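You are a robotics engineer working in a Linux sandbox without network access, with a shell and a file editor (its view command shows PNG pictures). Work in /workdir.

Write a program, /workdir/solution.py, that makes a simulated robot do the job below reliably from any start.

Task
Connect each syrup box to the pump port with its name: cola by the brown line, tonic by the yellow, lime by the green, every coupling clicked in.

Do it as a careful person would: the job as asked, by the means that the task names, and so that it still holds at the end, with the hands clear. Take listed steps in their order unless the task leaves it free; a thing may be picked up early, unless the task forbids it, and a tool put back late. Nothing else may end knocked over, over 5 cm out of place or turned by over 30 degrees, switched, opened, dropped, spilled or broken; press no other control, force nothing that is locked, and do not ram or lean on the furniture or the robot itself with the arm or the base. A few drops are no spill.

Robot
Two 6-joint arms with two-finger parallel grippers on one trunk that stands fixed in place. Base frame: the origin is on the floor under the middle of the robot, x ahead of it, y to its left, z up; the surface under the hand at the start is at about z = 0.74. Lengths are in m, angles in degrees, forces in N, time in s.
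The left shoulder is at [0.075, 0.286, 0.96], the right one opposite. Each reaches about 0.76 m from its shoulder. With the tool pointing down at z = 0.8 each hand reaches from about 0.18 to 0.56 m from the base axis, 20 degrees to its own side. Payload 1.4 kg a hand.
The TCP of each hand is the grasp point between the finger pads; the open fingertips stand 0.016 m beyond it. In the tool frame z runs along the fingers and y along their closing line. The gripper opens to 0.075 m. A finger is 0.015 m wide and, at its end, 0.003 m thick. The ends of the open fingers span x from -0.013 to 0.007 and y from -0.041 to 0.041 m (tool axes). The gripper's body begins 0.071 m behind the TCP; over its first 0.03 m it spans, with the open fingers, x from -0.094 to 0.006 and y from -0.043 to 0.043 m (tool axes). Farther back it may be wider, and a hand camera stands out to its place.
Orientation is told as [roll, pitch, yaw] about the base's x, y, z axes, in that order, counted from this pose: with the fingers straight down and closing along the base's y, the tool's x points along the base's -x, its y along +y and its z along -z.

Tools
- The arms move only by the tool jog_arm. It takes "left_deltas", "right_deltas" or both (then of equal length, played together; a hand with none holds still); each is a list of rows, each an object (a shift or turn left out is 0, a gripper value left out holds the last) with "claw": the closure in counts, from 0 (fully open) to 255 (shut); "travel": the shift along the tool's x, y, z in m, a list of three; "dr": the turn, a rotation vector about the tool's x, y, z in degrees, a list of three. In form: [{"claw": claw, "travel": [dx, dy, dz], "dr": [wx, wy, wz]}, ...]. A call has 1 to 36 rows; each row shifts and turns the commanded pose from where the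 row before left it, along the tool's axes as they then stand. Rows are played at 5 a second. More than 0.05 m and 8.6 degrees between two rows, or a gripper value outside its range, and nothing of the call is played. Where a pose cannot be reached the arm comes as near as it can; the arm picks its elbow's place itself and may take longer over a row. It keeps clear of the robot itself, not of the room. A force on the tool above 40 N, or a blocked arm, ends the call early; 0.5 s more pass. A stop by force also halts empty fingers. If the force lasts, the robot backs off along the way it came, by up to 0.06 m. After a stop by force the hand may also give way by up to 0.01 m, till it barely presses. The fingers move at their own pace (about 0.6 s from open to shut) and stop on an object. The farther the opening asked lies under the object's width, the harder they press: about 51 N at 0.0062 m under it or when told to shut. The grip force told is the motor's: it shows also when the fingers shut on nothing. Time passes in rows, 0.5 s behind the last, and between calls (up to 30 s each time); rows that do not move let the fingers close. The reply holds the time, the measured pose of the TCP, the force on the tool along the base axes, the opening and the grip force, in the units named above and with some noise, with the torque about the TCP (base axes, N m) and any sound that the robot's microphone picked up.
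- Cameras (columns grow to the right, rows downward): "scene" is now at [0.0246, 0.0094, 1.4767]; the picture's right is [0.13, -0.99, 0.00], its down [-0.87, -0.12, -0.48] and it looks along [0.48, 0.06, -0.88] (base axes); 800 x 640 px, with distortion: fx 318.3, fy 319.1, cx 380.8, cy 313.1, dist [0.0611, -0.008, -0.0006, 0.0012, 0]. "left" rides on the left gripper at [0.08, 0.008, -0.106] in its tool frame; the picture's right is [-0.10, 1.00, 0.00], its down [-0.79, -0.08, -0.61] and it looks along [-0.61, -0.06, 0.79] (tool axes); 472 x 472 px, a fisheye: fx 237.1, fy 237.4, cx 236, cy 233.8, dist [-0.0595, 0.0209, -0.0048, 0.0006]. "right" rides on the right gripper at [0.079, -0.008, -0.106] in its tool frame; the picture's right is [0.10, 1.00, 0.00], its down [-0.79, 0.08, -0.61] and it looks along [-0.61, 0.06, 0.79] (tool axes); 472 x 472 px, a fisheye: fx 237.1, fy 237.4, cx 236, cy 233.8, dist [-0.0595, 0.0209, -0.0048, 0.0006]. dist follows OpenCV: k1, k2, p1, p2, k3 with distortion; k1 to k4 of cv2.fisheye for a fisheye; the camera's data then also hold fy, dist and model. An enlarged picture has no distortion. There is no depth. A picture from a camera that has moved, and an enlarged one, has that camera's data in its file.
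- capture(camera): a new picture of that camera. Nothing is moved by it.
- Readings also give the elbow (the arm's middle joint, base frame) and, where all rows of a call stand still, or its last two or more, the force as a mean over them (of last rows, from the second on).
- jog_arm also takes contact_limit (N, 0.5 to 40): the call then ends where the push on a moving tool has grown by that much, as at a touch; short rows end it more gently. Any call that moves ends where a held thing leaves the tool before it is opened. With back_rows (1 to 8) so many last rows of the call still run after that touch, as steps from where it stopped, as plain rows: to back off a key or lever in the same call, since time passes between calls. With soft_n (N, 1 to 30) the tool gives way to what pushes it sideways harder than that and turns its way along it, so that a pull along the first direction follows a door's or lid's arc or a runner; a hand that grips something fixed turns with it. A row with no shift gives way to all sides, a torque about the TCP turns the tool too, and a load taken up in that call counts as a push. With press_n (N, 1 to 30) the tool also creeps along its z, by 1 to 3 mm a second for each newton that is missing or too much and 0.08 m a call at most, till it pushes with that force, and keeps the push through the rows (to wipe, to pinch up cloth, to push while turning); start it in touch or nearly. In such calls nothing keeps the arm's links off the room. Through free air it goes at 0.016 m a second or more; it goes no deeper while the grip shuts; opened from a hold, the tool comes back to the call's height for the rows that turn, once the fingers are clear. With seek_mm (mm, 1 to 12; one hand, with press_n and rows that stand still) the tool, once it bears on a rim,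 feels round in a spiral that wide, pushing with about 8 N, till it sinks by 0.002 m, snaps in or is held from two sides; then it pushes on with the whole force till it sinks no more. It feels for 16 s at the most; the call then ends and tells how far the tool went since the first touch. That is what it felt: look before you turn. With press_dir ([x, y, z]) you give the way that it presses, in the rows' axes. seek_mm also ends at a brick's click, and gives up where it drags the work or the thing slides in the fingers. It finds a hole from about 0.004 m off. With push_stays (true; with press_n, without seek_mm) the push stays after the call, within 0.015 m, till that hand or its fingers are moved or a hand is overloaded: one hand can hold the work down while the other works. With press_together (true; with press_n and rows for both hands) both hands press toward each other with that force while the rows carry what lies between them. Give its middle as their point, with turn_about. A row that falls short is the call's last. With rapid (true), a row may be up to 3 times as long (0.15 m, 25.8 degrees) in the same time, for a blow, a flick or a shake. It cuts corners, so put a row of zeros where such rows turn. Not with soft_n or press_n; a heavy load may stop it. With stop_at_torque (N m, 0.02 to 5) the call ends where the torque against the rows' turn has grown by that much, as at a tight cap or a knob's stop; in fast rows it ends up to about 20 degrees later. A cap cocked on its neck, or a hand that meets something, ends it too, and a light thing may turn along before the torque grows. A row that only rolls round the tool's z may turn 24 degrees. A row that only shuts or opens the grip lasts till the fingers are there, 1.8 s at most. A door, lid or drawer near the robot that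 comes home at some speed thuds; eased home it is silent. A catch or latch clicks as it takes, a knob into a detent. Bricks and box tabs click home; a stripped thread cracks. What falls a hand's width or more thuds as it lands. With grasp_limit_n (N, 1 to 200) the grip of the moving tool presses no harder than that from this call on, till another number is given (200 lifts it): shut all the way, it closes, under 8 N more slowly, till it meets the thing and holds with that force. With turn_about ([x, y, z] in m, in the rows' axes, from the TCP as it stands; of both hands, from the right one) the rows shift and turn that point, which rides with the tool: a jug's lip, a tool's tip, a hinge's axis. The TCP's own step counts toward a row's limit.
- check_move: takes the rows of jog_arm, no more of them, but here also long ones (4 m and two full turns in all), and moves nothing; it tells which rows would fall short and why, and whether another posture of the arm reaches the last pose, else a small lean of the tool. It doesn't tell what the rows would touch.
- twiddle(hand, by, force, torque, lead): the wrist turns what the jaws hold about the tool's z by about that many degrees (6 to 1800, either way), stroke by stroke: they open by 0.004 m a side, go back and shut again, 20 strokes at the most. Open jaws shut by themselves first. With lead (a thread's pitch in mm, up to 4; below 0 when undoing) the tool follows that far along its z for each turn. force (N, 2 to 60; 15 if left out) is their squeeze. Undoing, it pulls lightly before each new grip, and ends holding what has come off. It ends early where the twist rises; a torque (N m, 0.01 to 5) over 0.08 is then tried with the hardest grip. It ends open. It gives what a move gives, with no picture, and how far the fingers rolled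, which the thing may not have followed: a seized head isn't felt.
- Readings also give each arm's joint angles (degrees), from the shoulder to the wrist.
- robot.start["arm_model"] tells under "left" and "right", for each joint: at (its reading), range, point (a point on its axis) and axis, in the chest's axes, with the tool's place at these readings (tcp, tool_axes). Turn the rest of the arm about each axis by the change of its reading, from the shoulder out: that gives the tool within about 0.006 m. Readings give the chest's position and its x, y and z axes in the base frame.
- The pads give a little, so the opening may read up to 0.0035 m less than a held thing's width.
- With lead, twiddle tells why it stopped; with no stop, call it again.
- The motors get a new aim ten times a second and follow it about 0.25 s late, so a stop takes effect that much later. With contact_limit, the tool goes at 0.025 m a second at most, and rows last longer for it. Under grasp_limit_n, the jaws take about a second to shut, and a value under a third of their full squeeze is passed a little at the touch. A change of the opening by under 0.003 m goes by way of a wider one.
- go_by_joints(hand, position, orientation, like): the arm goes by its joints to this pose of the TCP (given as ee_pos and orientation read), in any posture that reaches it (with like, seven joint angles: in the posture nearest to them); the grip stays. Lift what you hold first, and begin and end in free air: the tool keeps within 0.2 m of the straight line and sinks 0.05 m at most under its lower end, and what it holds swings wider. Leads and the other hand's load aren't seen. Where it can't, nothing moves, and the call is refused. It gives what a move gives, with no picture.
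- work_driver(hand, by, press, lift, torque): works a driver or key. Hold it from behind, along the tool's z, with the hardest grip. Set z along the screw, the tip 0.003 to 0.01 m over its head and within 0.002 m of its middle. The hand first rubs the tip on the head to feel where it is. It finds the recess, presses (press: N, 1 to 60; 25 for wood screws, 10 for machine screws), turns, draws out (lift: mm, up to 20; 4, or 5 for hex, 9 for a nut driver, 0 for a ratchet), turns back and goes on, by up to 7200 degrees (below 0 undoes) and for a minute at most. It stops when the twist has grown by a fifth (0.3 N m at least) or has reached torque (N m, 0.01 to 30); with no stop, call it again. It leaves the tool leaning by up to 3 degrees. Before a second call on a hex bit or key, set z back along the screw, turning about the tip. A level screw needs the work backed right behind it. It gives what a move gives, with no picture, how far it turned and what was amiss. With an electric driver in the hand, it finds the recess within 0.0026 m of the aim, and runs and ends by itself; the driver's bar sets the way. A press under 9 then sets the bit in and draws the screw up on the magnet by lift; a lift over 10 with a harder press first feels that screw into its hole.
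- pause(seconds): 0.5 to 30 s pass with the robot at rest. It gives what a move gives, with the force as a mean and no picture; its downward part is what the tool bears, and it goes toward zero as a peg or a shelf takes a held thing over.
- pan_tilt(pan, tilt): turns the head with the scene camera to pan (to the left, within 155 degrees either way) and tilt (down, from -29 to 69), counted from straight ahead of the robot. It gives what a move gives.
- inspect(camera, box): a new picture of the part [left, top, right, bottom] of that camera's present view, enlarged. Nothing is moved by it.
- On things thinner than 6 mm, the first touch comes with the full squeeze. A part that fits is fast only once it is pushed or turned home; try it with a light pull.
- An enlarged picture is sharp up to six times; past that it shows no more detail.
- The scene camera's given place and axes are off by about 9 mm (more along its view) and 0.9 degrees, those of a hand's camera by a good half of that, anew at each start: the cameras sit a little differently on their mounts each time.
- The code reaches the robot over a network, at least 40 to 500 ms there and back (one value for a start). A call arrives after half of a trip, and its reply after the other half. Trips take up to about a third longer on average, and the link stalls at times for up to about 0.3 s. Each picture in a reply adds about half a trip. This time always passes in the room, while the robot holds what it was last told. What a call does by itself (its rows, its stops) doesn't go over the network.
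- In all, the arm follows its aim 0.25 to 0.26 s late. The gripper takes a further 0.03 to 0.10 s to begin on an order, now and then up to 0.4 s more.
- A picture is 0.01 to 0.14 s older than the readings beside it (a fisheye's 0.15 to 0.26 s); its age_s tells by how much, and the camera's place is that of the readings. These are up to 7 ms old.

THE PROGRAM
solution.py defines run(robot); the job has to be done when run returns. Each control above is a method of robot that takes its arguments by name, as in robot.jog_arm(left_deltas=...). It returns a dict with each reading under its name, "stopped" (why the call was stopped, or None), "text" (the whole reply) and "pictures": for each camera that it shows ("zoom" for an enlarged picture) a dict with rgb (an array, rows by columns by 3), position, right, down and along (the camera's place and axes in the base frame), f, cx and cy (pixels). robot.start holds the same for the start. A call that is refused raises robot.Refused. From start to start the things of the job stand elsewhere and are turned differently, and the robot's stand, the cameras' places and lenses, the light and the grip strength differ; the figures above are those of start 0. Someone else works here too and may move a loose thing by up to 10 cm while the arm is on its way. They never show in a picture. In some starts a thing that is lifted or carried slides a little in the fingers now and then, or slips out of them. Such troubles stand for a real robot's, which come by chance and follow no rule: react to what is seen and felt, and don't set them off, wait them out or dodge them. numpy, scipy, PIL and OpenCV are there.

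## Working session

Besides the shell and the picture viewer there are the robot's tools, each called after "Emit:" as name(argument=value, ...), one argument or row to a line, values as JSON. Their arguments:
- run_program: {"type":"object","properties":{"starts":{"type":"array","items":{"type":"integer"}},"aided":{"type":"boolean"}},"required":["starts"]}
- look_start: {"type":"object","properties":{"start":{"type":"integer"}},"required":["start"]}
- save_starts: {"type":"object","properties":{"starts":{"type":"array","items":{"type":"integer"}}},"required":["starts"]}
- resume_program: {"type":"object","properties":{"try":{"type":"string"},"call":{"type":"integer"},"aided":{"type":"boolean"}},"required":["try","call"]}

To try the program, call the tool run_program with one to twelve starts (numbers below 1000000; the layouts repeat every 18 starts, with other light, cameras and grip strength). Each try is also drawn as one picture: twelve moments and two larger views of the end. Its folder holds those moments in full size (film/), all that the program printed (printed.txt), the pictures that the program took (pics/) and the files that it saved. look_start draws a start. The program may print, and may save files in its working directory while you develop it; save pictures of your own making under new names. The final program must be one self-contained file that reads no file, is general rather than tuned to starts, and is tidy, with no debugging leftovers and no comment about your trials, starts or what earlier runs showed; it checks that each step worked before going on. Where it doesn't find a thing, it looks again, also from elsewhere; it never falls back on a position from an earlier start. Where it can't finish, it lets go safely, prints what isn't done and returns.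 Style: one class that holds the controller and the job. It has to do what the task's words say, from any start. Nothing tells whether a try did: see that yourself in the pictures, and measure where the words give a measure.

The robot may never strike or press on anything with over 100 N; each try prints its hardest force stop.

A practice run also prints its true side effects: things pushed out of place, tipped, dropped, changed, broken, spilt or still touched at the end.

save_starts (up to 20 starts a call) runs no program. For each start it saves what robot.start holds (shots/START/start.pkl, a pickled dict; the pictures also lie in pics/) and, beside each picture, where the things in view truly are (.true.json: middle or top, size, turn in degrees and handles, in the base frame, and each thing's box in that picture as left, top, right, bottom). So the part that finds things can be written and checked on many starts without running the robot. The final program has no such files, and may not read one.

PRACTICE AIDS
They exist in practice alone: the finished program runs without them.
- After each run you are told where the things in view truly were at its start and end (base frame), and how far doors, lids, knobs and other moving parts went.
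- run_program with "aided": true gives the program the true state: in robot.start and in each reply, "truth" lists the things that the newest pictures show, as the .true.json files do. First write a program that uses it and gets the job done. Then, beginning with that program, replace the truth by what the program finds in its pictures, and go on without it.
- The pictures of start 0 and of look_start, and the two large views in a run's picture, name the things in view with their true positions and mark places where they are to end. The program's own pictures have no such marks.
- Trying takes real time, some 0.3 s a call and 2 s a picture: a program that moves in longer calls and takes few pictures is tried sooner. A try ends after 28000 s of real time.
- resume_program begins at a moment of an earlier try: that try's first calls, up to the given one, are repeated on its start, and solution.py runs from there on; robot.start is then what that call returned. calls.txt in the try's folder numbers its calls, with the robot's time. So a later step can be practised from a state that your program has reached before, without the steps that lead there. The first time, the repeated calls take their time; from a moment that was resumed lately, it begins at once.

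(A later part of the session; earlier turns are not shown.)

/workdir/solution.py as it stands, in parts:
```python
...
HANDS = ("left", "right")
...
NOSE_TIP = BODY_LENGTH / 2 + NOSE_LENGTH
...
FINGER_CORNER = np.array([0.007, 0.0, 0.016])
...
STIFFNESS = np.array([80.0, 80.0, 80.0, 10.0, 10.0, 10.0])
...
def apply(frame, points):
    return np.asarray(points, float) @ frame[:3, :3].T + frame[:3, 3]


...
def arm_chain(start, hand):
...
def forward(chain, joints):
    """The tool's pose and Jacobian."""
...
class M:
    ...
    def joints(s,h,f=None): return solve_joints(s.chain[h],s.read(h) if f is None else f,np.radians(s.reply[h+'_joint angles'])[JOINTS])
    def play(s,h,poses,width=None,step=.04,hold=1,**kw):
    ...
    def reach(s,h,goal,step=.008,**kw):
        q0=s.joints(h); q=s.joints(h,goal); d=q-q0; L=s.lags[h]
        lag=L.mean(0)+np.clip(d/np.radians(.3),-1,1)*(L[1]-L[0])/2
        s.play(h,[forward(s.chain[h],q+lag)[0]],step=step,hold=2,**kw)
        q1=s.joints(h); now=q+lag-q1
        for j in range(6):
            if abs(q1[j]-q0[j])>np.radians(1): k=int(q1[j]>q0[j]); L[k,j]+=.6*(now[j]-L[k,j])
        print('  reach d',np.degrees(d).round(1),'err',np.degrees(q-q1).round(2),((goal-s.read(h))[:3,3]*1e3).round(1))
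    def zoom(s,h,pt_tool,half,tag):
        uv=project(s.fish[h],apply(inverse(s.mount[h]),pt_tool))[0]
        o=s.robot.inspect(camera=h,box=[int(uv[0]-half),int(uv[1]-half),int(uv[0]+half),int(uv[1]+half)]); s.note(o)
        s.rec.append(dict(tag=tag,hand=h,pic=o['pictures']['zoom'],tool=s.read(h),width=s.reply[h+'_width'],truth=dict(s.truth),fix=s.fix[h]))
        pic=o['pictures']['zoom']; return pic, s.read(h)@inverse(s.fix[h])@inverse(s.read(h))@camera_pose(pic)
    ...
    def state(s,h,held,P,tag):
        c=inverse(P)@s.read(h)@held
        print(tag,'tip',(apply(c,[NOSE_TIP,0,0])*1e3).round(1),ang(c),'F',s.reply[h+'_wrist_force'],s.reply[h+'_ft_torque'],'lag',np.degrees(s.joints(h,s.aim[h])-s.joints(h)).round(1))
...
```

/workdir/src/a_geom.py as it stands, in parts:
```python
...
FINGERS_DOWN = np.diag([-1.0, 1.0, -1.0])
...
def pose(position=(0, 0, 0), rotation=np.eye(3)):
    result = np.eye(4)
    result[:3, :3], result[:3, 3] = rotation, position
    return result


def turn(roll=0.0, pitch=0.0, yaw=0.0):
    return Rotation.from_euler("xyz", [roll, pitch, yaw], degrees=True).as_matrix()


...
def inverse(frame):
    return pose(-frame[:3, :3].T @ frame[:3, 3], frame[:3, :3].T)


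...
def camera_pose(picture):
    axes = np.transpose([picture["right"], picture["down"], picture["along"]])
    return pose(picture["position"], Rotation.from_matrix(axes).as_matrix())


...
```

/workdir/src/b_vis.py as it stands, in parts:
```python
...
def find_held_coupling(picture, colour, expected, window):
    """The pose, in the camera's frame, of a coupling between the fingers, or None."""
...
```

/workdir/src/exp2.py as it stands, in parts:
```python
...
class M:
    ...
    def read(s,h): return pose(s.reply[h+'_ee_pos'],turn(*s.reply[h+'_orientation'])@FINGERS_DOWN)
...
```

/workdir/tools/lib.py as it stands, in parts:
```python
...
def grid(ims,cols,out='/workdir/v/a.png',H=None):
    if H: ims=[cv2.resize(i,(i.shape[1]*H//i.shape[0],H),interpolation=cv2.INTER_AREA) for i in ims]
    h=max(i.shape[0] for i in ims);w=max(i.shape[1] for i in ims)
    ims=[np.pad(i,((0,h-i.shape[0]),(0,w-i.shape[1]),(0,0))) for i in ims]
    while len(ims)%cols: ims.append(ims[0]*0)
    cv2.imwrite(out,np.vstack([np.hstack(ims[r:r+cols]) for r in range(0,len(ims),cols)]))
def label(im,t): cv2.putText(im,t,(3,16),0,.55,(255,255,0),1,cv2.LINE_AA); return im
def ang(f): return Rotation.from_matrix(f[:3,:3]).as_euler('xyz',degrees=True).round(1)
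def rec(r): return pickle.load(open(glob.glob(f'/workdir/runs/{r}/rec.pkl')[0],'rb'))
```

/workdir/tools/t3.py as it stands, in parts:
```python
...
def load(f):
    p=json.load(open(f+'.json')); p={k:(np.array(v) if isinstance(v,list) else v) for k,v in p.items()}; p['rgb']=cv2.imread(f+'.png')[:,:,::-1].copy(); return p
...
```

Emit:
run_program(
  starts=[0],
  aided=true,
)

```text
start 0: the program ran to its end; ended at 59 s after 36 calls; force stops 0; side effects: none; picture: runs/008_start0/film.png
truly, at the start (base frame, m): green line middle [0.434, -0.007, 0.744]; green coupling middle [0.421, 0.259, 0.749], turned 180.0 degrees; green coupling middle [0.446, -0.272, 0.749], turned 180.0 degrees; brown line middle [0.39, 0.006, 0.744]; brown coupling middle [0.381, 0.272, 0.749], turned 179.0 degrees; brown coupling middle [0.399, -0.26, 0.749], turned 179.0 degrees; yellow line middle [0.307, 0.01, 0.744]; yellow coupling middle [0.301, 0.276, 0.749], turned 178.0 degrees; yellow coupling middle [0.313, -0.256, 0.749], turned 179.0 degrees; syrup pump unit middle [0.556, -0.141, 0.794], turned -89.0 degrees; lime syrup box middle [0.571, 0.05, 0.786], turned -90.0 degrees; tonic syrup box middle [0.571, 0.155, 0.786], turned -90.0 degrees; teal takeaway box inner wall middle [0.405, 0.379, 0.741], turned to 0.0 degrees (shut 90.0, open 0.0); cola syrup box middle [0.571, 0.26, 0.786], turned -90.0 degrees; small purple bottle middle [0.35, -0.615, 0.802], turned 5.0 degrees; small green bottle middle [0.265, -0.615, 0.802], turned -14.0 degrees
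truly, at the end (base frame, m): green line middle [0.379, -0.097, 0.755]; green coupling middle [0.477, 0.05, 0.782], turned 90.0 degrees; green coupling middle [0.472, -0.321, 0.749], turned -156.0 degrees; brown line middle [0.389, 0.006, 0.744]; brown coupling middle [0.381, 0.272, 0.749], turned 176.0 degrees; brown coupling middle [0.399, -0.26, 0.749], turned -177.0 degrees; yellow line middle [0.307, 0.01, 0.744]; yellow coupling middle [0.301, 0.276, 0.749], turned 176.0 degrees; yellow coupling middle [0.313, -0.256, 0.749], turned 178.0 degrees; lime syrup box middle [0.572, 0.05, 0.786], turned -90.0 degrees; tonic syrup box middle [0.571, 0.155, 0.786], turned -90.0 degrees; syrup pump unit middle [0.556, -0.141, 0.794], turned -89.0 degrees; cola syrup box middle [0.571, 0.26, 0.786], turned -90.0 degrees; small green bottle middle [0.265, -0.615, 0.802], turned -14.0 degrees; small purple bottle middle [0.35, -0.615, 0.802], turned 5.0 degrees; teal takeaway box inner wall middle [0.405, 0.379, 0.741], turned to 0.0 degrees (shut 90.0, open 0.0)
truly, parts that move: teal takeaway box inner wall turns from 90 (shut) to 0 (open) degrees: 0 at the start, 0 to 0 on the way, 0 at the end; teal takeaway box left front ear turns from 90 (shut) to 0 (open) degrees: 0 at the start, 0 to 0 on the way, 0 at the end; teal takeaway box left side turns from 90 (shut) to 0 (open) degrees: 0 at the start, 0 to 0 on the way, 0 at the end; teal takeaway box front wall turns from 90 (shut) to 0 (open) degrees: -0 at the start, -0 to -0 on the way, -0 at the end; teal takeaway box wall top turns from 90 (shut) to 0 (open) degrees: 0 at the start, 0 to 0 on the way, 0 at the end; teal takeaway box left back ear turns from 90 (shut) to 0 (open) degrees: 0 at the start, 0 to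 0 on the way, 0 at the end; teal takeaway box right front ear turns from 90 (shut) to 0 (open) degrees: 0 at the start, 0 to 0 on the way, 0 at the end
.80 hole 0.82 1.00 [-1.8 -2.9  3.2] tip [-44.7   5.2   7.8]
  reach d [-1.7  5.1 -6.8  1.5 -1.  -4. ] err [ 0.11  0.13 -0.37 -0.16  0.16 -0.2 ] [ 1.9 -1.8  1. ]
near held [-1.5 -0.2 14.4] [-0.  30.2  1.1] 0.58 0.84 hole 0.76 1.00 [ 1.2  2.2 -0.2] tip [-23.9  -0.   -1.2]
  reach d [ 1.5 -2.6  4.3 -1.9  0.8  1.2] err [ 0.26  0.08 -0.22  0.13  0.01 -0.3 ] [-0.5 -1.8  0.3]
  reach d [-1.5  2.7 -4.8  1.5 -0.7 -2. ] err [ 0.13 -0.17 -0.05  0.03 -0.08  0.06] [-0.1 -1.5  1.4]
  reach d [ 1.9 -2.8  4.5 -1.3  0.7  1.8] err [-0.18  0.07 -0.11 -0.14 -0.21 -0.12] [ 1.3 -0.   0. ]
  reach d [-2.   2.7 -4.6  1.2 -0.9 -1.8] err [ 0.01  0.18 -0.39  0.33  0.01  0.22] [ 0.6 -0.6  0.1]
near held [-1.5 -0.2 14.7] [-0.1 30.1  1. ] 0.56 0.85 hole 0.75 1.00 [-0.   0.  -0.2] tip [-20.4   0.5  -0.2]
  reach d [ 0.   0.2 -0.5  0.5  0.   0.3] err [-0.07  0.13  0.31 -0.29 -0.07  0.17] [-0.8  0.9 -2.1]
  reach d [-2.1  3.7 -5.8  1.8 -0.9 -1.8] err [-0.18  0.04  0.35 -0.53 -0.14 -0.1 ] [ 0.4  1.1 -1.4]
in tip [ 4.6 -1.1  1.4] [ 0.1  0.  -0. ] F [-2.5, -0.5, 0.3] [-0.02, -0.02, 0.04] lag [-0.4  1.4 -1.1  0.2 -0.7 -0.7]
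F1 tip [ 5.3 -0.5  1.6] [0.1 0.  0.1] F [-1.9, 1.1, -0.5] [-0.01, 0.0, 0.04] lag [-0.5  1.2 -1.1 -1.1 -0.1 -0.6]
F2 tip [6.2 0.3 0.9] [ 0.1 -0.1 -0. ] F [-2.6, 0.7, 0.2] [0.01, 0.03, -0.02] lag [-0.6  1.1 -1.6 -1.8  0.4 -0.4]
F4 tip [8.  0.1 0.5] [ 0.1 -0.1  0.2] F [-4.4, 0.6, -0.4] [0.03, 0.05, 0.07] lag [-0.9  0.7 -1.7 -4.2  1.4 -0.6]
F6 tip [10.4  0.  -0.5] [-0.1 -0.3  0.3] F [-4.8, 1.3, -2.7] [0.0, 0.1, -0.02] lag [-1.2  0.4 -2.5 -5.9  2.5 -0.8]
F8 tip [14.6  0.7 -0.1] [-0.3 -0.8  0.3] F [-8.0, 0.2, -1.9] [0.02, 0.12, -0.01] lag [-1.4  0.4 -3.3 -7.3  3.5 -0.6]
F10 tip [17.2  1.2  0. ] [-0.1 -0.8  0.4] F [-10.9, 1.3, -0.4] [0.0, 0.07, 0.06] lag [-1.9  0.4 -4.1 -9.7  4.3 -0.7]
F12 tip [18.6  1.3  0.1] [ 0.1 -0.5  0.5] F [-14.2, 1.2, -0.2] [-0.02, 0.05, 0.06] lag [ -2.4   0.1  -4.3 -12.6   5.2  -0.9]
F15 tip [20.   1.7  0.5] [ 0.1 -0.6  0.7] F [-16.6, 1.9, -0.4] [0.0, 0.1, 0.08] lag [ -2.9  -0.1  -5.  -16.1   6.6  -1.1]
   ! 52.7 ['heard: snap', 'stops so far: 1', 'stopped in row 6 (left hand): the arm was blocked; the commanded pose is now the measured one']
F18 tip [20.1 -0.8 -0.8] [-0.1 -0.4  0.3] F [-0.6, 0.1, 2.1] [-0.02, -0.07, 0.08] lag [0. 0. 0. 0. 0. 0.]
   ! 54.4 ['stops so far: 1']
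relaxed tip [19.5 -1.1 -1.1] [-0.1 -0.3  0.3] F [-1.1, -0.5, 0.3] [0.02, -0.03, 0.06] lag [-0.  -0.   0.  -0.1  0.  -0.1]
   ! 56.2 ['stops so far: 1']
   ! 58.3 ['stops so far: 1']
```

```bash
cd /workdir && head -12 runs/008_start0/printed.txt; cat runs/008_start0/calls.txt | cut -c1-150 | tail -24; python3 - <<'E'
exec(open('tools/lib.py').read())
R=rec('008_start0')
grid([label(np.ascontiguousarray(r['pic']['rgb'][::-1,::-1,::-1]),r['tag']) for r in R[1:]],4)
for r in R:
    if r['tag'].split()[0] in('near','in','pushed'):
        pic=r['pic']; tool=inverse(camera_pose(pic))@r['tool']@r['fix']
        f,s,fd=find_held_coupling(pic,'green',tool@pose([-.0015,0,.0145],FINGERS_DOWN@turn(pitch=30)),.005); h=inverse(tool)@f
        print(r['tag'],h[:3,3]*1e3,ang(pose(rotation=FINGERS_DOWN)@h),s,fd)
E
```

```text
fix [-0.0029  0.0015 -0.0022] 0.7183195140648566 0.6239228
 seen [ 1.  -4.7 -5.  -1.6 -0.7  4.9] 0.44 0.87
 grip err [-3.6  1.6 45.8  1.2  1.9 -5.3]
  reach d [ 0.1  7.4  0.1 -5.1  1.3  6.5] err [ 0.07  0.41 -0.13  0.18  0.21  0.39] [-0.8  0.5 -1.8]
 seen [ 0.4  1.2  0.9  0.   0.4 -0.3] 0.51 0.84
 grip err [-1.  -2.   0.9 -0.2 -0.   0.1]
  grip 0.0167 51.2
far45 held [-2.1 -0.3 14.7] [-0.1 30.1  1.2] 0.49 0.80 hole 0.82 1.00 [-1.8 -2.9  3.2] tip [-44.7   5.2   7.8]
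  reach d [-1.7  5.1 -6.8  1.5 -1.  -4. ] err [ 0.11  0.13 -0.37 -0.16  0.16 -0.2 ] [ 1.9 -1.8  1. ]
near held [-1.5 -0.2 14.4] [-0.  30.2  1.1] 0.58 0.84 hole 0.76 1.00 [ 1.2  2.2 -0.2] tip [-23.9  -0.   -1.2]
  reach d [ 1.5 -2.6  4.3 -1.9  0.8  1.2] err [ 0.26  0.08 -0.22  0.13  0.01 -0.3 ] [-0.5 -1.8  0.3]
  reach d [-1.5  2.7 -4.8  1.5 -0.7 -2. ] err [ 0.13 -0.17 -0.05  0.03 -0.08  0.06] [-0.1 -1.5  1.4]
13 24.5 s jog_arm
14 24.8 s inspect
15 26.8 s jog_arm
16 28.6 s jog_arm
17 30.2 s jog_arm
18 31.9 s jog_arm
19 32.2 s inspect
20 34.1 s jog_arm
21 36.1 s jog_arm
22 36.4 s inspect
23 37.8 s jog_arm
24 39.4 s jog_arm
25 41.2 s jog_arm
26 43.0 s jog_arm
27 44.7 s jog_arm
28 46.5 s jog_arm
29 48.3 s jog_arm
30 50.2 s jog_arm
31 52.7 s jog_arm
32 53.0 s inspect
33 54.4 s jog_arm
34 56.2 s jog_arm
35 58.3 s jog_arm
36 58.6 s inspect
near green [-1.4876 -0.1898 14.4227] [ 0.  30.2  1.1] 0.533638853120589 0.8388504
near green [-1.5114 -0.164  14.7605] [ 0.  30.1  1. ] 0.520085493563126 0.83831865
in green [-1.5339  0.1258 14.3401] [-0.  30.1  0.9] 0.5079135611923997 0.80924207
pushed green [-0.9101 -0.2359 14.4372] [-0.2 30.3  0.5] 0.5129034782970067 0.84399766
```

View /workdir/v/a.png

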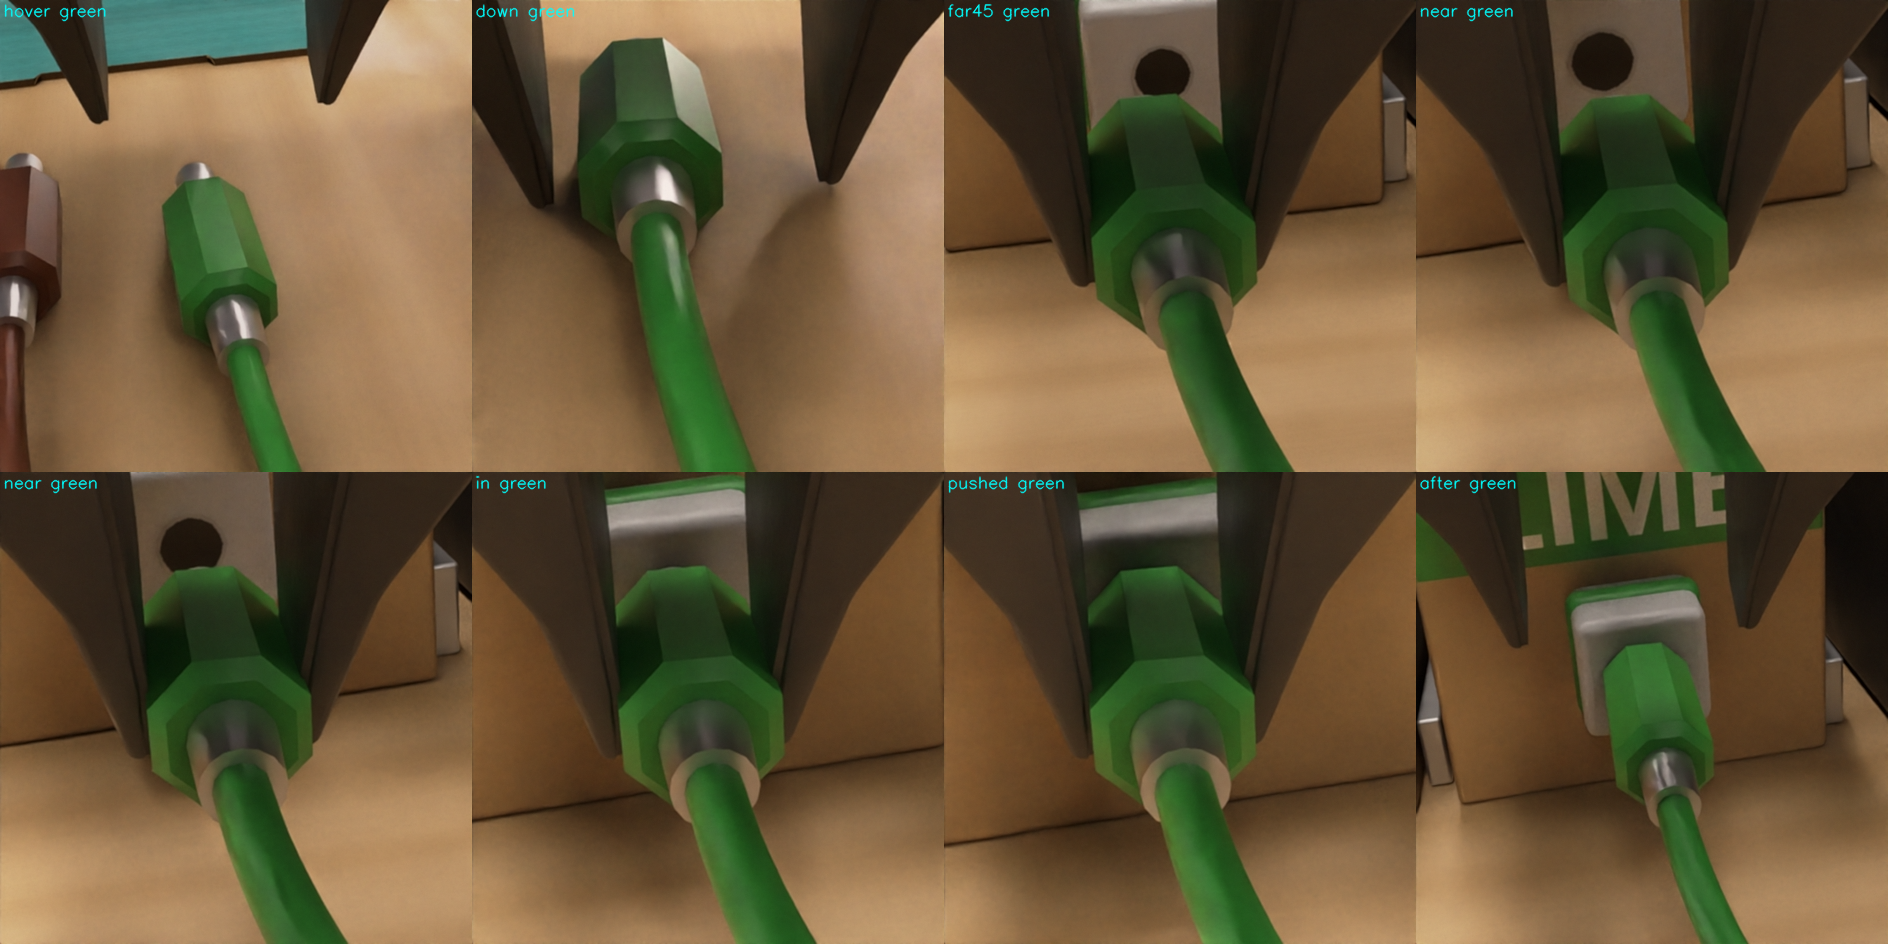

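```bash
cd /workdir && cat > tools/mkres.py <<'E'
import sys,pickle,numpy as np
run,body=sys.argv[1],sys.argv[2]
st=open(f'/workdir/runs/{run}/state.pkl','rb').read(); S=pickle.load(open(f'/workdir/shots/{int(run.split("start")[1])%18}/start.pkl','rb'))
base={k:S[k] for k in ('arm_model','chest position','chest axes')}
fish={h:{k:v for k,v in S['pictures'][h].items() if k!='rgb'} for h in('left','right')}
src=''.join(open(f'/workdir/src/{f}.py').read() for f in('a_geom','b_vis','exp2'))
src+=f'''
def restore(robot):
    m=M.__new__(M); m.robot=robot; m.reply=robot.start
    base,m.fish,S=pickle.loads({pickle.dumps((base,fish,{k:S[k] for k in S if 'ee_pos' in k or 'orientation' in k}))!r})
    m.chain={{h:arm_chain(base,h) for h in HANDS}}
    m.mount={{h:inverse(pose(S[h+'_ee_pos'],turn(*S[h+'_orientation'])@FINGERS_DOWN))@camera_pose(m.fish[h]) for h in HANDS}}
    held,P,m.aim,m.lags,m.fix=pickle.loads({st!r}); m.truth={{}}; m.rec=[]
    return m,held,P
'''+open(body).read()
open('/workdir/solution.py','w').write(src)
E
cat > src/r1.py <<'E'
def run(robot):
    m,held,P=restore(robot); h='left'; col='green'
    pre=lambda gap:P@pose([-gap-NOSE_TIP,0,0])@inverse(held)
    L=m.lags[h].copy(); sg=np.sign(m.joints(h,pre(0))-m.joints(h,pre(.01))); lag=np.where(sg>0,L[1],L[0]); back=np.where(sg>0,L[0],L[1])
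    def cmd(F,x=None):
        if x is None: x=apply(inverse(P)@m.read(h)@held,[NOSE_TIP,0,0])[0]
        q=m.joints(h,pre(-x)); J=forward(m.chain[h],q)[1]
        tip=apply(m.read(h)@held,[NOSE_TIP,0,0])-m.read(h)[:3,3]; f=P[:3,0]*F
        return forward(m.chain[h],q+(lag if F>0 else back if F<0 else L.mean(0))+J.T@np.r_[f,np.cross(tip,f)]/STIFFNESS)[0]
    def push(Fs,x=None,step=.015):
        m.play(h,[cmd(F,x) for F in Fs],step=step,hold=2); m.state(h,held,P,f'F{Fs[-1]}')
    m.reach(h,pre(-.005)); m.state(h,held,P,'in')
    push([1,2,3,4],.012); push([6,8],.014); push([0]); m.zoom(h,FINGER_CORNER+[-.012,0,0],45,'a '+col)
    push([2,4,6,8,10,12],.018); push([6,0]); m.zoom(h,FINGER_CORNER+[-.012,0,0],45,'b '+col)
    push([-1]);push([-2]);push([-3])
    push([2,4,6,8,10,12],.018); push([13]); push([14]); push([15]); push([16]); push([17]);push([18])
    push([0]); m.zoom(h,FINGER_CORNER+[-.012,0,0],45,'c '+col)
    push([2,4,6,8,10,12,14,16,18,20,22,24,26],.02,step=.04)
    push([0])
    for F in (-1,-2,-3,-4,-5,-6,-8): push([F],.018)
    push([0])
    pickle.dump(m.rec,open('rec.pkl','wb'))
E
python3 tools/mkres.py 008_start0 src/r1.py
```

```text
(no output)
```

Emit:
resume_program(
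  try="runs/008_start0",
  call=20,
  aided=true,
)

```text
start 0: the program ran to its end; ended at 89 s after 30 calls; force stops 0; side effects: lime coupling a is still touched; picture: runs/009_start0/film.png
truly, at the start (base frame, m): green line middle [0.434, -0.007, 0.744]; green coupling middle [0.421, 0.259, 0.749], turned 180.0 degrees; green coupling middle [0.446, -0.272, 0.749], turned 180.0 degrees; brown line middle [0.39, 0.006, 0.744]; brown coupling middle [0.381, 0.272, 0.749], turned 179.0 degrees; brown coupling middle [0.399, -0.26, 0.749], turned 179.0 degrees; yellow line middle [0.307, 0.01, 0.744]; yellow coupling middle [0.301, 0.276, 0.749], turned 178.0 degrees; yellow coupling middle [0.313, -0.256, 0.749], turned 179.0 degrees; syrup pump unit middle [0.556, -0.141, 0.794], turned -89.0 degrees; lime syrup box middle [0.571, 0.05, 0.786], turned -90.0 degrees; tonic syrup box middle [0.571, 0.155, 0.786], turned -90.0 degrees; teal takeaway box inner wall middle [0.405, 0.379, 0.741], turned to 0.0 degrees (shut 90.0, open 0.0); cola syrup box middle [0.571, 0.26, 0.786], turned -90.0 degrees; small purple bottle middle [0.35, -0.615, 0.802], turned 5.0 degrees; small green bottle middle [0.265, -0.615, 0.802], turned -14.0 degrees
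truly, at the end (base frame, m): green line middle [0.38, -0.098, 0.755]; green coupling middle [0.476, 0.051, 0.782], turned 95.0 degrees; green coupling middle [0.472, -0.323, 0.749], turned -156.0 degrees; brown line middle [0.389, 0.006, 0.744]; brown coupling middle [0.381, 0.272, 0.749], turned 176.0 degrees; brown coupling middle [0.399, -0.26, 0.749], turned -178.0 degrees; yellow line middle [0.307, 0.01, 0.744]; yellow coupling middle [0.301, 0.276, 0.749], turned 177.0 degrees; yellow coupling middle [0.313, -0.256, 0.749], turned 177.0 degrees; lime syrup box middle [0.572, 0.05, 0.786], turned -90.0 degrees; tonic syrup box middle [0.571, 0.155, 0.786], turned -90.0 degrees; syrup pump unit middle [0.556, -0.141, 0.794], turned -89.0 degrees; cola syrup box middle [0.571, 0.26, 0.786], turned -90.0 degrees; small green bottle middle [0.265, -0.615, 0.802], turned -14.0 degrees; small purple bottle middle [0.35, -0.615, 0.802], turned 5.0 degrees; teal takeaway box inner wall middle [0.405, 0.379, 0.741], turned to 0.0 degrees (shut 90.0, open 0.0)
truly, parts that move: teal takeaway box inner wall turns from 90 (shut) to 0 (open) degrees: 0 at the start, 0 to 0 on the way, 0 at the end; teal takeaway box left front ear turns from 90 (shut) to 0 (open) degrees: 0 at the start, 0 to 0 on the way, 0 at the end; teal takeaway box left side turns from 90 (shut) to 0 (open) degrees: 0 at the start, 0 to 0 on the way, 0 at the end; teal takeaway box front wall turns from 90 (shut) to 0 (open) degrees: -0 at the start, -0 to -0 on the way, -0 at the end; teal takeaway box wall top turns from 90 (shut) to 0 (open) degrees: 0 at the start, 0 to 0 on the way, 0 at the end; teal takeaway box left back ear turns from 90 (shut) to 0 (open) degrees: 0 at the start, 0 to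 0 on the way, 0 at the end; teal takeaway box right front ear turns from 90 (shut) to 0 (open) degrees: 0 at the start, 0 to 0 on the way, 0 at the end
[-15.9, 0.5, -0.3] [0.0, 0.17, 0.06] lag [ -2.9  -0.   -5.  -16.3   6.9  -0.9]
   ! 62.4 ['stops so far: 1', 'stopped in row 3 (left hand): the arm was blocked; the commanded pose is now the measured one']
F16 tip [16.9 -0.5 -0.7] [ 0.   0.2 -0.1] F [-2.9, -0.7, 1.7] [0.02, -0.12, 0.07] lag [0. 0. 0. 0. 0. 0.]
   ! 65.9 ['stops so far: 2', 'stopped in row 11 (left hand): the arm was blocked; the commanded pose is now the measured one']
F17 tip [17.2 -0.5 -0.6] [-0.   0.2 -0.1] F [-2.8, 0.4, 3.4] [0.05, -0.12, 0.08] lag [0. 0. 0. 0. 0. 0.]
   ! 69.6 ['stops so far: 3', 'stopped in row 12 (left hand): the arm was blocked; the commanded pose is now the measured one']
F18 tip [16.8 -0.5 -0.7] [-0.   0.2 -0. ] F [-1.9, -0.6, 2.7] [0.0, -0.08, 0.07] lag [0. 0. 0. 0. 0. 0.]
   ! 71.0 ['stops so far: 3']
F0 tip [16.3 -0.7 -1. ] [-0.   0.3 -0.1] F [-1.9, -1.0, -0.3] [-0.02, -0.04, 0.05] lag [ 0.1 -0.1 -0.2 -0.3  0.4  0. ]
   ! 75.6 ['heard: snap', 'stops so far: 4', 'stopped in row 15 (left hand): the arm was blocked; the commanded pose is now the measured one']
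F26 tip [22.4 -0.4  0.4] [-0.4 -0.2  0.6] F [-2.7, -0.6, 1.7] [0.03, -0.14, 0.14] lag [0. 0. 0. 0. 0. 0.]
   ! 77.0 ['stops so far: 4']
F0 tip [20.1 -0.6 -1.2] [-0.3  0.1  0.4] F [-2.6, -0.5, -0.1] [0.0, -0.05, 0.11] lag [-0.1  0.2 -1.   0.2  0.2 -0.7]
   ! 78.4 ['stops so far: 4']
F-1 tip [18.8 -2.5 -0.3] [-0.7 -0.3  0.4] F [1.8, -2.0, -1.1] [-0.01, 0.0, 0.07] lag [ 0.4 -1.1  0.4  1.2  0.5  0. ]
   ! 79.8 ['stops so far: 4']
F-2 tip [18.2 -3.1 -0.5] [-0.7 -0.3  0.2] F [3.1, -1.0, -2.7] [0.01, 0.02, 0.04] lag [ 0.5 -1.   0.5  2.5  0.1  0.1]
   ! 81.2 ['stops so far: 4']
F-3 tip [17.8 -3.2 -0.7] [-0.7 -0.2  0.3] F [3.9, -1.5, -1.3] [0.01, 0.03, 0.01] lag [ 0.7 -0.9  0.8  3.5 -0.5 -0. ]
   ! 82.5 ['stops so far: 4']
F-4 tip [17.5 -3.6 -0.9] [-0.8 -0.1  0.1] F [4.4, -1.5, -2.3] [0.01, 0.02, 0.02] lag [ 0.9 -0.8  1.   4.7 -0.8  0.1]
   ! 83.9 ['stops so far: 4']
F-5 tip [16.9 -3.8 -0.8] [-0.7 -0.1  0.1] F [6.1, -1.9, -2.4] [0.0, 0.02, 0.0] lag [ 1.  -0.6  1.2  5.8 -1.4  0.1]
   ! 85.3 ['stops so far: 4']
F-6 tip [15.6 -3.4 -1.8] [-0.7  0.2  0.1] F [5.4, -1.4, -1.9] [-0.01, -0.02, 0.0] lag [ 1.2 -0.5  1.3  6.8 -1.8  0. ]
   ! 86.9 ['stops so far: 4']
F-8 tip [14.6 -3.8 -2.1] [-0.7  0.4  0.1] F [7.0, -1.1, -1.0] [-0.01, -0.06, 0.03] lag [ 1.4 -0.3  1.8  8.8 -2.8 -0.1]
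   ! 88.9 ['stops so far: 4']
F0 tip [19.4 -1.4 -0.7] [-0.8 -0.4  0.6] F [1.5, -0.8, -3.8] [0.02, 0.04, -0.01] lag [ 0.3 -0.4 -0.   0.7  0.4 -0.5]
```

```bash
cd /workdir && head -18 runs/009_start0/printed.txt; python3 - <<'E'
exec(open('tools/lib.py').read())
R=rec('009_start0')
grid([label(np.ascontiguousarray(r['pic']['rgb'][::-1,::-1,::-1]),r['tag']) for r in R],4)
E
```

```text
  reach d [-2.2  3.6 -6.2  2.  -1.  -1.8] err [-0.15 -0.03  0.5  -0.6  -0.12 -0.24] [-0.1  1.3 -1.5]
in tip [ 5.1 -1.3  1.5] [0.  0.  0.1] F [-2.5, 1.2, -0.4] [-0.03, -0.03, 0.03] lag [-0.4  1.3 -0.9  0.1 -0.7 -0.8]
F4 tip [10.  -0.3 -0.9] [ 0.1  0.5 -0.1] F [-4.9, 0.1, -0.9] [0.04, 0.07, 0.01] lag [-1.   0.9 -2.1 -4.5  1.8 -0.7]
F8 tip [14.9  0.2 -0.3] [-0.1 -0.1  0.2] F [-9.7, 1.8, -1.2] [-0.02, 0.09, -0.02] lag [-1.6  0.4 -3.1 -8.4  3.7 -0.8]
F0 tip [12.3 -1.4 -0.9] [-0.1  0.3 -0.1] F [-0.1, 1.1, -1.0] [-0.02, -0.02, 0.04] lag [-0.2  0.2 -0.7 -0.2  0.4 -0.2]
F12 tip [18.   1.1  0.1] [0.1 0.1 0.3] F [-11.8, 1.0, -1.6] [0.06, 0.11, 0.02] lag [ -2.3   0.1  -3.9 -13.5   5.6  -0.8]
F0 tip [14.5 -1.  -1.3] [ 0.1  0.7 -0.2] F [-1.7, 0.5, 3.3] [-0.01, -0.1, 0.07] lag [-0.2  0.  -0.4 -0.8  0.4 -0.1]
F-1 tip [13.1 -3.3 -0.6] [-0.4  0.1 -0.3] F [2.4, -1.4, 0.6] [0.01, 0.0, 0.05] lag [ 0.3 -1.1  0.5  0.8  0.7  0.5]
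F-2 tip [12.5 -3.7 -0.5] [-0.4 -0.  -0.3] F [3.5, -2.5, -0.7] [0.01, 0.01, -0.03] lag [ 0.4 -1.1  0.9  1.9  0.1  0.6]
F-3 tip [12.  -3.9 -0.6] [-0.6 -0.2 -0.3] F [4.3, -0.4, 0.8] [0.0, 0.0, -0.02] lag [ 0.6 -0.9  0.8  3.6 -0.4  0.5]
F12 tip [18.6  1.2  0.2] [ 0.  -0.1  0.4] F [-12.6, 0.1, -2.0] [0.04, 0.14, 0.04] lag [ -2.3   0.1  -4.  -13.2   5.5  -0.9]
F13 tip [19.1  1.4  0.3] [-0.  -0.2  0.5] F [-13.7, 0.5, -1.7] [0.01, 0.15, 0.07] lag [ -2.5   0.1  -4.5 -14.1   6.   -1. ]
F14 tip [19.6  1.4  0.2] [ 0.  -0.3  0.5] F [-14.6, 0.2, -0.4] [0.02, 0.11, 0.06] lag [ -2.7   0.   -4.8 -15.2   6.4  -1. ]
F15 tip [20.1  1.5  0.3] [ 0.  -0.3  0.4] F [-15.9, 0.5, -0.3] [0.0, 0.17, 0.06] lag [ -2.9  -0.   -5.  -16.3   6.9  -0.9]
   ! 62.4 ['stops so far: 1', 'stopped in row 3 (left hand): the arm was blocked; the commanded pose is now the measured one']
F16 tip [16.9 -0.5 -0.7] [ 0.   0.2 -0.1] F [-2.9, -0.7, 1.7] [0.02, -0.12, 0.07] lag [0. 0. 0. 0. 0. 0.]
   ! 65.9 ['stops so far: 2', 'stopped in row 11 (left hand): the arm was blocked; the commanded pose is now the measured one']
F17 tip [17.2 -0.5 -0.6] [-0.   0.2 -0.1] F [-2.8, 0.4, 3.4] [0.05, -0.12, 0.08] lag [0. 0. 0. 0. 0. 0.]
```

View /workdir/v/a.png

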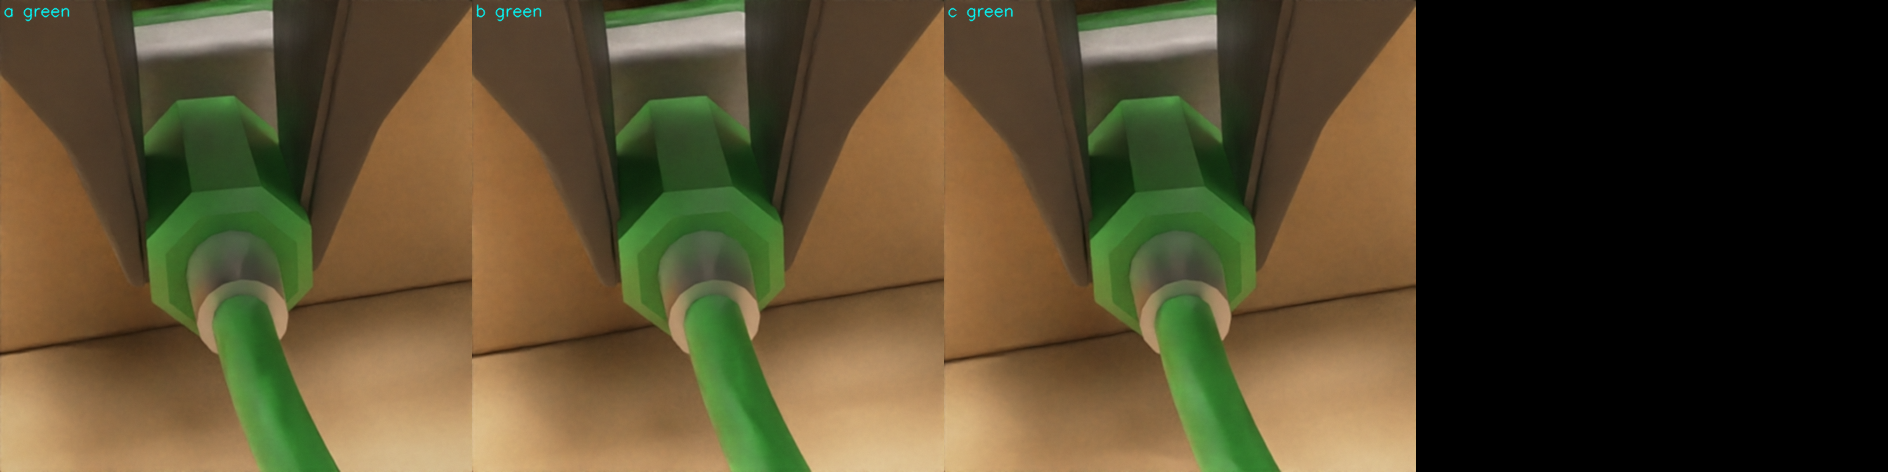

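```bash
cd /workdir && cat > src/r2.py <<'E'
def run(robot):
    m,held,P0=restore(robot); h='left'; col='green'
    P=P0
    pre=lambda gap:P@pose([-gap-NOSE_TIP,0,0])@inverse(held)
    L=m.lags[h].copy(); sg=np.sign(m.joints(h,pre(0))-m.joints(h,pre(.01))); lag=np.where(sg>0,L[1],L[0]); back=np.where(sg>0,L[0],L[1])
    def cmd(F,x=None):
        if x is None: x=apply(inverse(P)@m.read(h)@held,[NOSE_TIP,0,0])[0]
        q=m.joints(h,pre(-x)); J=forward(m.chain[h],q)[1]
        tip=apply(m.read(h)@held,[NOSE_TIP,0,0])-m.read(h)[:3,3]; f=P0[:3,0]*F
        return forward(m.chain[h],q+(lag if F>0 else back if F<0 else L.mean(0))+J.T@np.r_[f,np.cross(tip,f)]/STIFFNESS)[0]
    def push(Fs,x=None,step=.03):
        m.play(h,[cmd(F,x) for F in Fs],step=step,hold=2); m.state(h,held,P0,f'  F{Fs[-1]}')
    for dy,dz,pitch,yaw in ((2.5,0,0,0),(-2.5,0,0,0),(0,2.5,0,0),(0,-2.5,0,0),(4.5,0,0,0),(0,-4.5,0,0),(0,4.5,0,0),(0,0,0,6),(0,0,0,-15),(0,0,7,0),(0,0,-7,0),(0,0,0,-5)):
        print('==',dy,dz,pitch,yaw); P=P0@pose([0,dy/1e3,dz/1e3],turn(0,pitch,yaw))
        m.reach(h,pre(.025),step=.02); m.reach(h,pre(-.002)); m.state(h,held,P0,'  in')
        push([1,2,3,4],.008); push([6,8],.012)
        if yaw==-5: break
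        push([0]); 
        for F in (-3,-6,-9,-12):
            push([F])
            if apply(inverse(P0)@m.read(h)@held,[NOSE_TIP,0,0])[0]<0: break
    push([10,12,14,16,18,20,22,24,24,18,12,6,0],.019,step=.05)
    pickle.dump(m.rec,open('rec.pkl','wb'))
E
python3 tools/mkres.py 008_start0 src/r2.py
```

```text
(no output)
```

Emit:
resume_program(
  try="runs/008_start0",
  call=20,
)

```text
start 0: the program ran to its end; ended at 173 s after 82 calls; force stops 0; side effects: lime coupling a is still touched; picture: runs/010_start0/film.png
truly, at the start (base frame, m): green line middle [0.434, -0.007, 0.744]; green coupling middle [0.421, 0.259, 0.749], turned 180.0 degrees; green coupling middle [0.446, -0.272, 0.749], turned 180.0 degrees; brown line middle [0.39, 0.006, 0.744]; brown coupling middle [0.381, 0.272, 0.749], turned 179.0 degrees; brown coupling middle [0.399, -0.26, 0.749], turned 179.0 degrees; yellow line middle [0.307, 0.01, 0.744]; yellow coupling middle [0.301, 0.276, 0.749], turned 178.0 degrees; yellow coupling middle [0.313, -0.256, 0.749], turned 179.0 degrees; syrup pump unit middle [0.556, -0.141, 0.794], turned -89.0 degrees; lime syrup box middle [0.571, 0.05, 0.786], turned -90.0 degrees; tonic syrup box middle [0.571, 0.155, 0.786], turned -90.0 degrees; teal takeaway box inner wall middle [0.405, 0.379, 0.741], turned to 0.0 degrees (shut 90.0, open 0.0); cola syrup box middle [0.571, 0.26, 0.786], turned -90.0 degrees; small purple bottle middle [0.35, -0.615, 0.802], turned 5.0 degrees; small green bottle middle [0.265, -0.615, 0.802], turned -14.0 degrees
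truly, at the end (base frame, m): green line middle [0.379, -0.096, 0.756]; green coupling middle [0.471, 0.054, 0.783], turned 112.0 degrees; green coupling middle [0.473, -0.323, 0.749], turned -154.0 degrees; brown line middle [0.389, 0.006, 0.744]; brown coupling middle [0.381, 0.272, 0.749], turned 176.0 degrees; brown coupling middle [0.399, -0.26, 0.749], turned 178.0 degrees; yellow line middle [0.307, 0.01, 0.744]; yellow coupling middle [0.301, 0.276, 0.749], turned 176.0 degrees; yellow coupling middle [0.313, -0.256, 0.749], turned 176.0 degrees; lime syrup box middle [0.572, 0.05, 0.786], turned -90.0 degrees; tonic syrup box middle [0.571, 0.155, 0.786], turned -90.0 degrees; syrup pump unit middle [0.556, -0.141, 0.794], turned -89.0 degrees; cola syrup box middle [0.571, 0.26, 0.786], turned -90.0 degrees; small green bottle middle [0.265, -0.615, 0.802], turned -14.0 degrees; small purple bottle middle [0.35, -0.615, 0.802], turned 5.0 degrees; teal takeaway box inner wall middle [0.405, 0.379, 0.741], turned to 0.0 degrees (shut 90.0, open 0.0)
truly, parts that move: teal takeaway box inner wall turns from 90 (shut) to 0 (open) degrees: 0 at the start, 0 to 0 on the way, 0 at the end
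5.  18.1] err [ 0.14  0.02  0.2   0.12  0.05 -0.08] [-2.   0.3 -1.2]
  reach d [-1.9  4.5 -6.9  2.2 -0.6 -2. ] err [-0.05 -0.16  0.12 -0.27 -0.23  0.06] [ 0.6 -0.8  0.8]
  in tip [ 1.4  0.8 -1.2] [0.4 7.1 0. ] F [-2.0, 0.6, -0.5] [-0.02, 0.02, 0.02] lag [-0.2  1.5 -1.6  0.7 -0.6 -0.6]
  F4 tip [ 8.6  1.2 -0.3] [0.1 6.7 0.2] F [-5.2, 0.2, -1.4] [0.01, 0.06, 0.02] lag [-0.9  1.1 -2.6 -3.9  1.4 -0.6]
  F8 tip [12.5  0.9 -1.2] [-0.1  6.4  0.2] F [-9.2, 0.5, -0.2] [-0.04, 0.03, -0.01] lag [-1.7  0.9 -4.  -8.1  3.6 -0.7]
  F0 tip [ 9.8 -0.8 -1.8] [-0.1  6.9 -0.1] F [-0.8, 1.2, -1.9] [0.0, 0.01, 0.02] lag [-0.2  0.5 -1.4  0.5  0.2 -0.1]
  F-3 tip [ 7.7 -2.9 -1.6] [-0.2  7.  -0.4] F [3.5, -1.3, -0.1] [-0.02, -0.06, 0.01] lag [ 0.5 -0.7  0.8  3.2 -0.6  0.6]
  F-6 tip [-31.8   6.8 -15.2] [ 2.8 14.3 -1.1] F [0.7, -1.0, -0.7] [0.01, -0.04, 0.0] lag [ 0.2 -0.5  0.3  0.4 -0.7  0.4]
== 0 0 -7 0
  reach d [  4.9  -9.7  23.8 -32.3  12.    2. ] err [-0.08 -0.05  0.   -0.43  0.14 -0.39] [ 1.9 -0.1  1.1]
  reach d [-2.5  2.9 -6.   1.9 -1.1 -2.6] err [-0.02 -0.34  0.58 -0.02  0.03  0.07] [-2.1  1.8 -0.2]
  in tip [ 4.1 -1.9  0.5] [-0.1 -7.2 -0.1] F [-1.4, 0.6, -0.4] [-0.04, -0.03, 0.03] lag [-0.2  1.2 -1.   0.8 -0.4 -0.5]
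  F4 tip [10.6  0.2  0.1] [-0.  -7.1  0.2] F [-3.9, 0.8, -1.9] [0.0, 0.05, -0.02] lag [-0.8  0.5 -1.8 -3.5  1.4 -0.6]
  F8 tip [13.1  0.6  0.9] [ 0.1 -7.2  0.1] F [-9.2, 1.3, -1.6] [0.01, 0.07, 0.07] lag [-1.6  0.4 -3.1 -7.5  3.2 -0.6]
  F0 tip [10.9 -0.2  0.1] [ 0.1 -6.8 -0.2] F [-1.2, 0.5, 0.0] [0.0, -0.05, 0.04] lag [-0.1  0.1 -0.8  0.1  0.3  0. ]
  F-3 tip [ 8.8 -3.2  0.1] [-0.1 -6.8 -0.6] F [4.2, -2.6, 0.1] [0.06, -0.01, 0.01] lag [ 0.6 -1.   1.1  2.5 -0.2  0.8]
  F-6 tip [-20.9   6.6 -16. ] [ 2.8 -1.2 -2.1] F [0.9, -0.8, 0.0] [0.03, -0.03, 0.01] lag [ 0.5 -0.5  0.5  0.5 -0.5  0.9]
== 0 0 0 -5
  reach d [-0.9 -3.4  1.1  1.  -4.3 -2.3] err [-0.1   0.33 -0.12 -0.06 -0.29 -0.04] [ 0.1 -0.1 -1.8]
  reach d [-2.   4.3 -7.1  2.4 -1.1 -1.8] err [-0.17 -0.08 -0.09  0.31 -0.09  0.07] [0.3 1.1 0.7]
  in tip [ 1.7 -1.4 -0.6] [ 0.  -0.2 -5.2] F [-1.3, 1.1, 0.3] [0.01, -0.04, 0.01] lag [-0.4  1.3 -1.3  1.1 -0.7 -0.5]
  F4 tip [10.3 -0.6 -0.9] [-0.  -0.2 -4.7] F [-3.5, 1.4, -1.3] [0.02, 0.09, -0.02] lag [-0.8  0.6 -2.  -3.7  1.5 -0.7]
  F8 tip [13.4 -0.1 -0.2] [ 0.3 -0.1 -4.8] F [-10.9, 1.3, -0.3] [-0.01, 0.0, 0.07] lag [-1.6  0.3 -2.8 -8.7  3.4 -0.6]
  F0 tip [13.9 -1.5 -1. ] [ 0.4  0.8 -5.1] F [-3.4, 0.4, 2.1] [-0.01, -0.09, 0.1] lag [-0.3  0.2 -0.6 -1.1  0.1 -0.2]
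```

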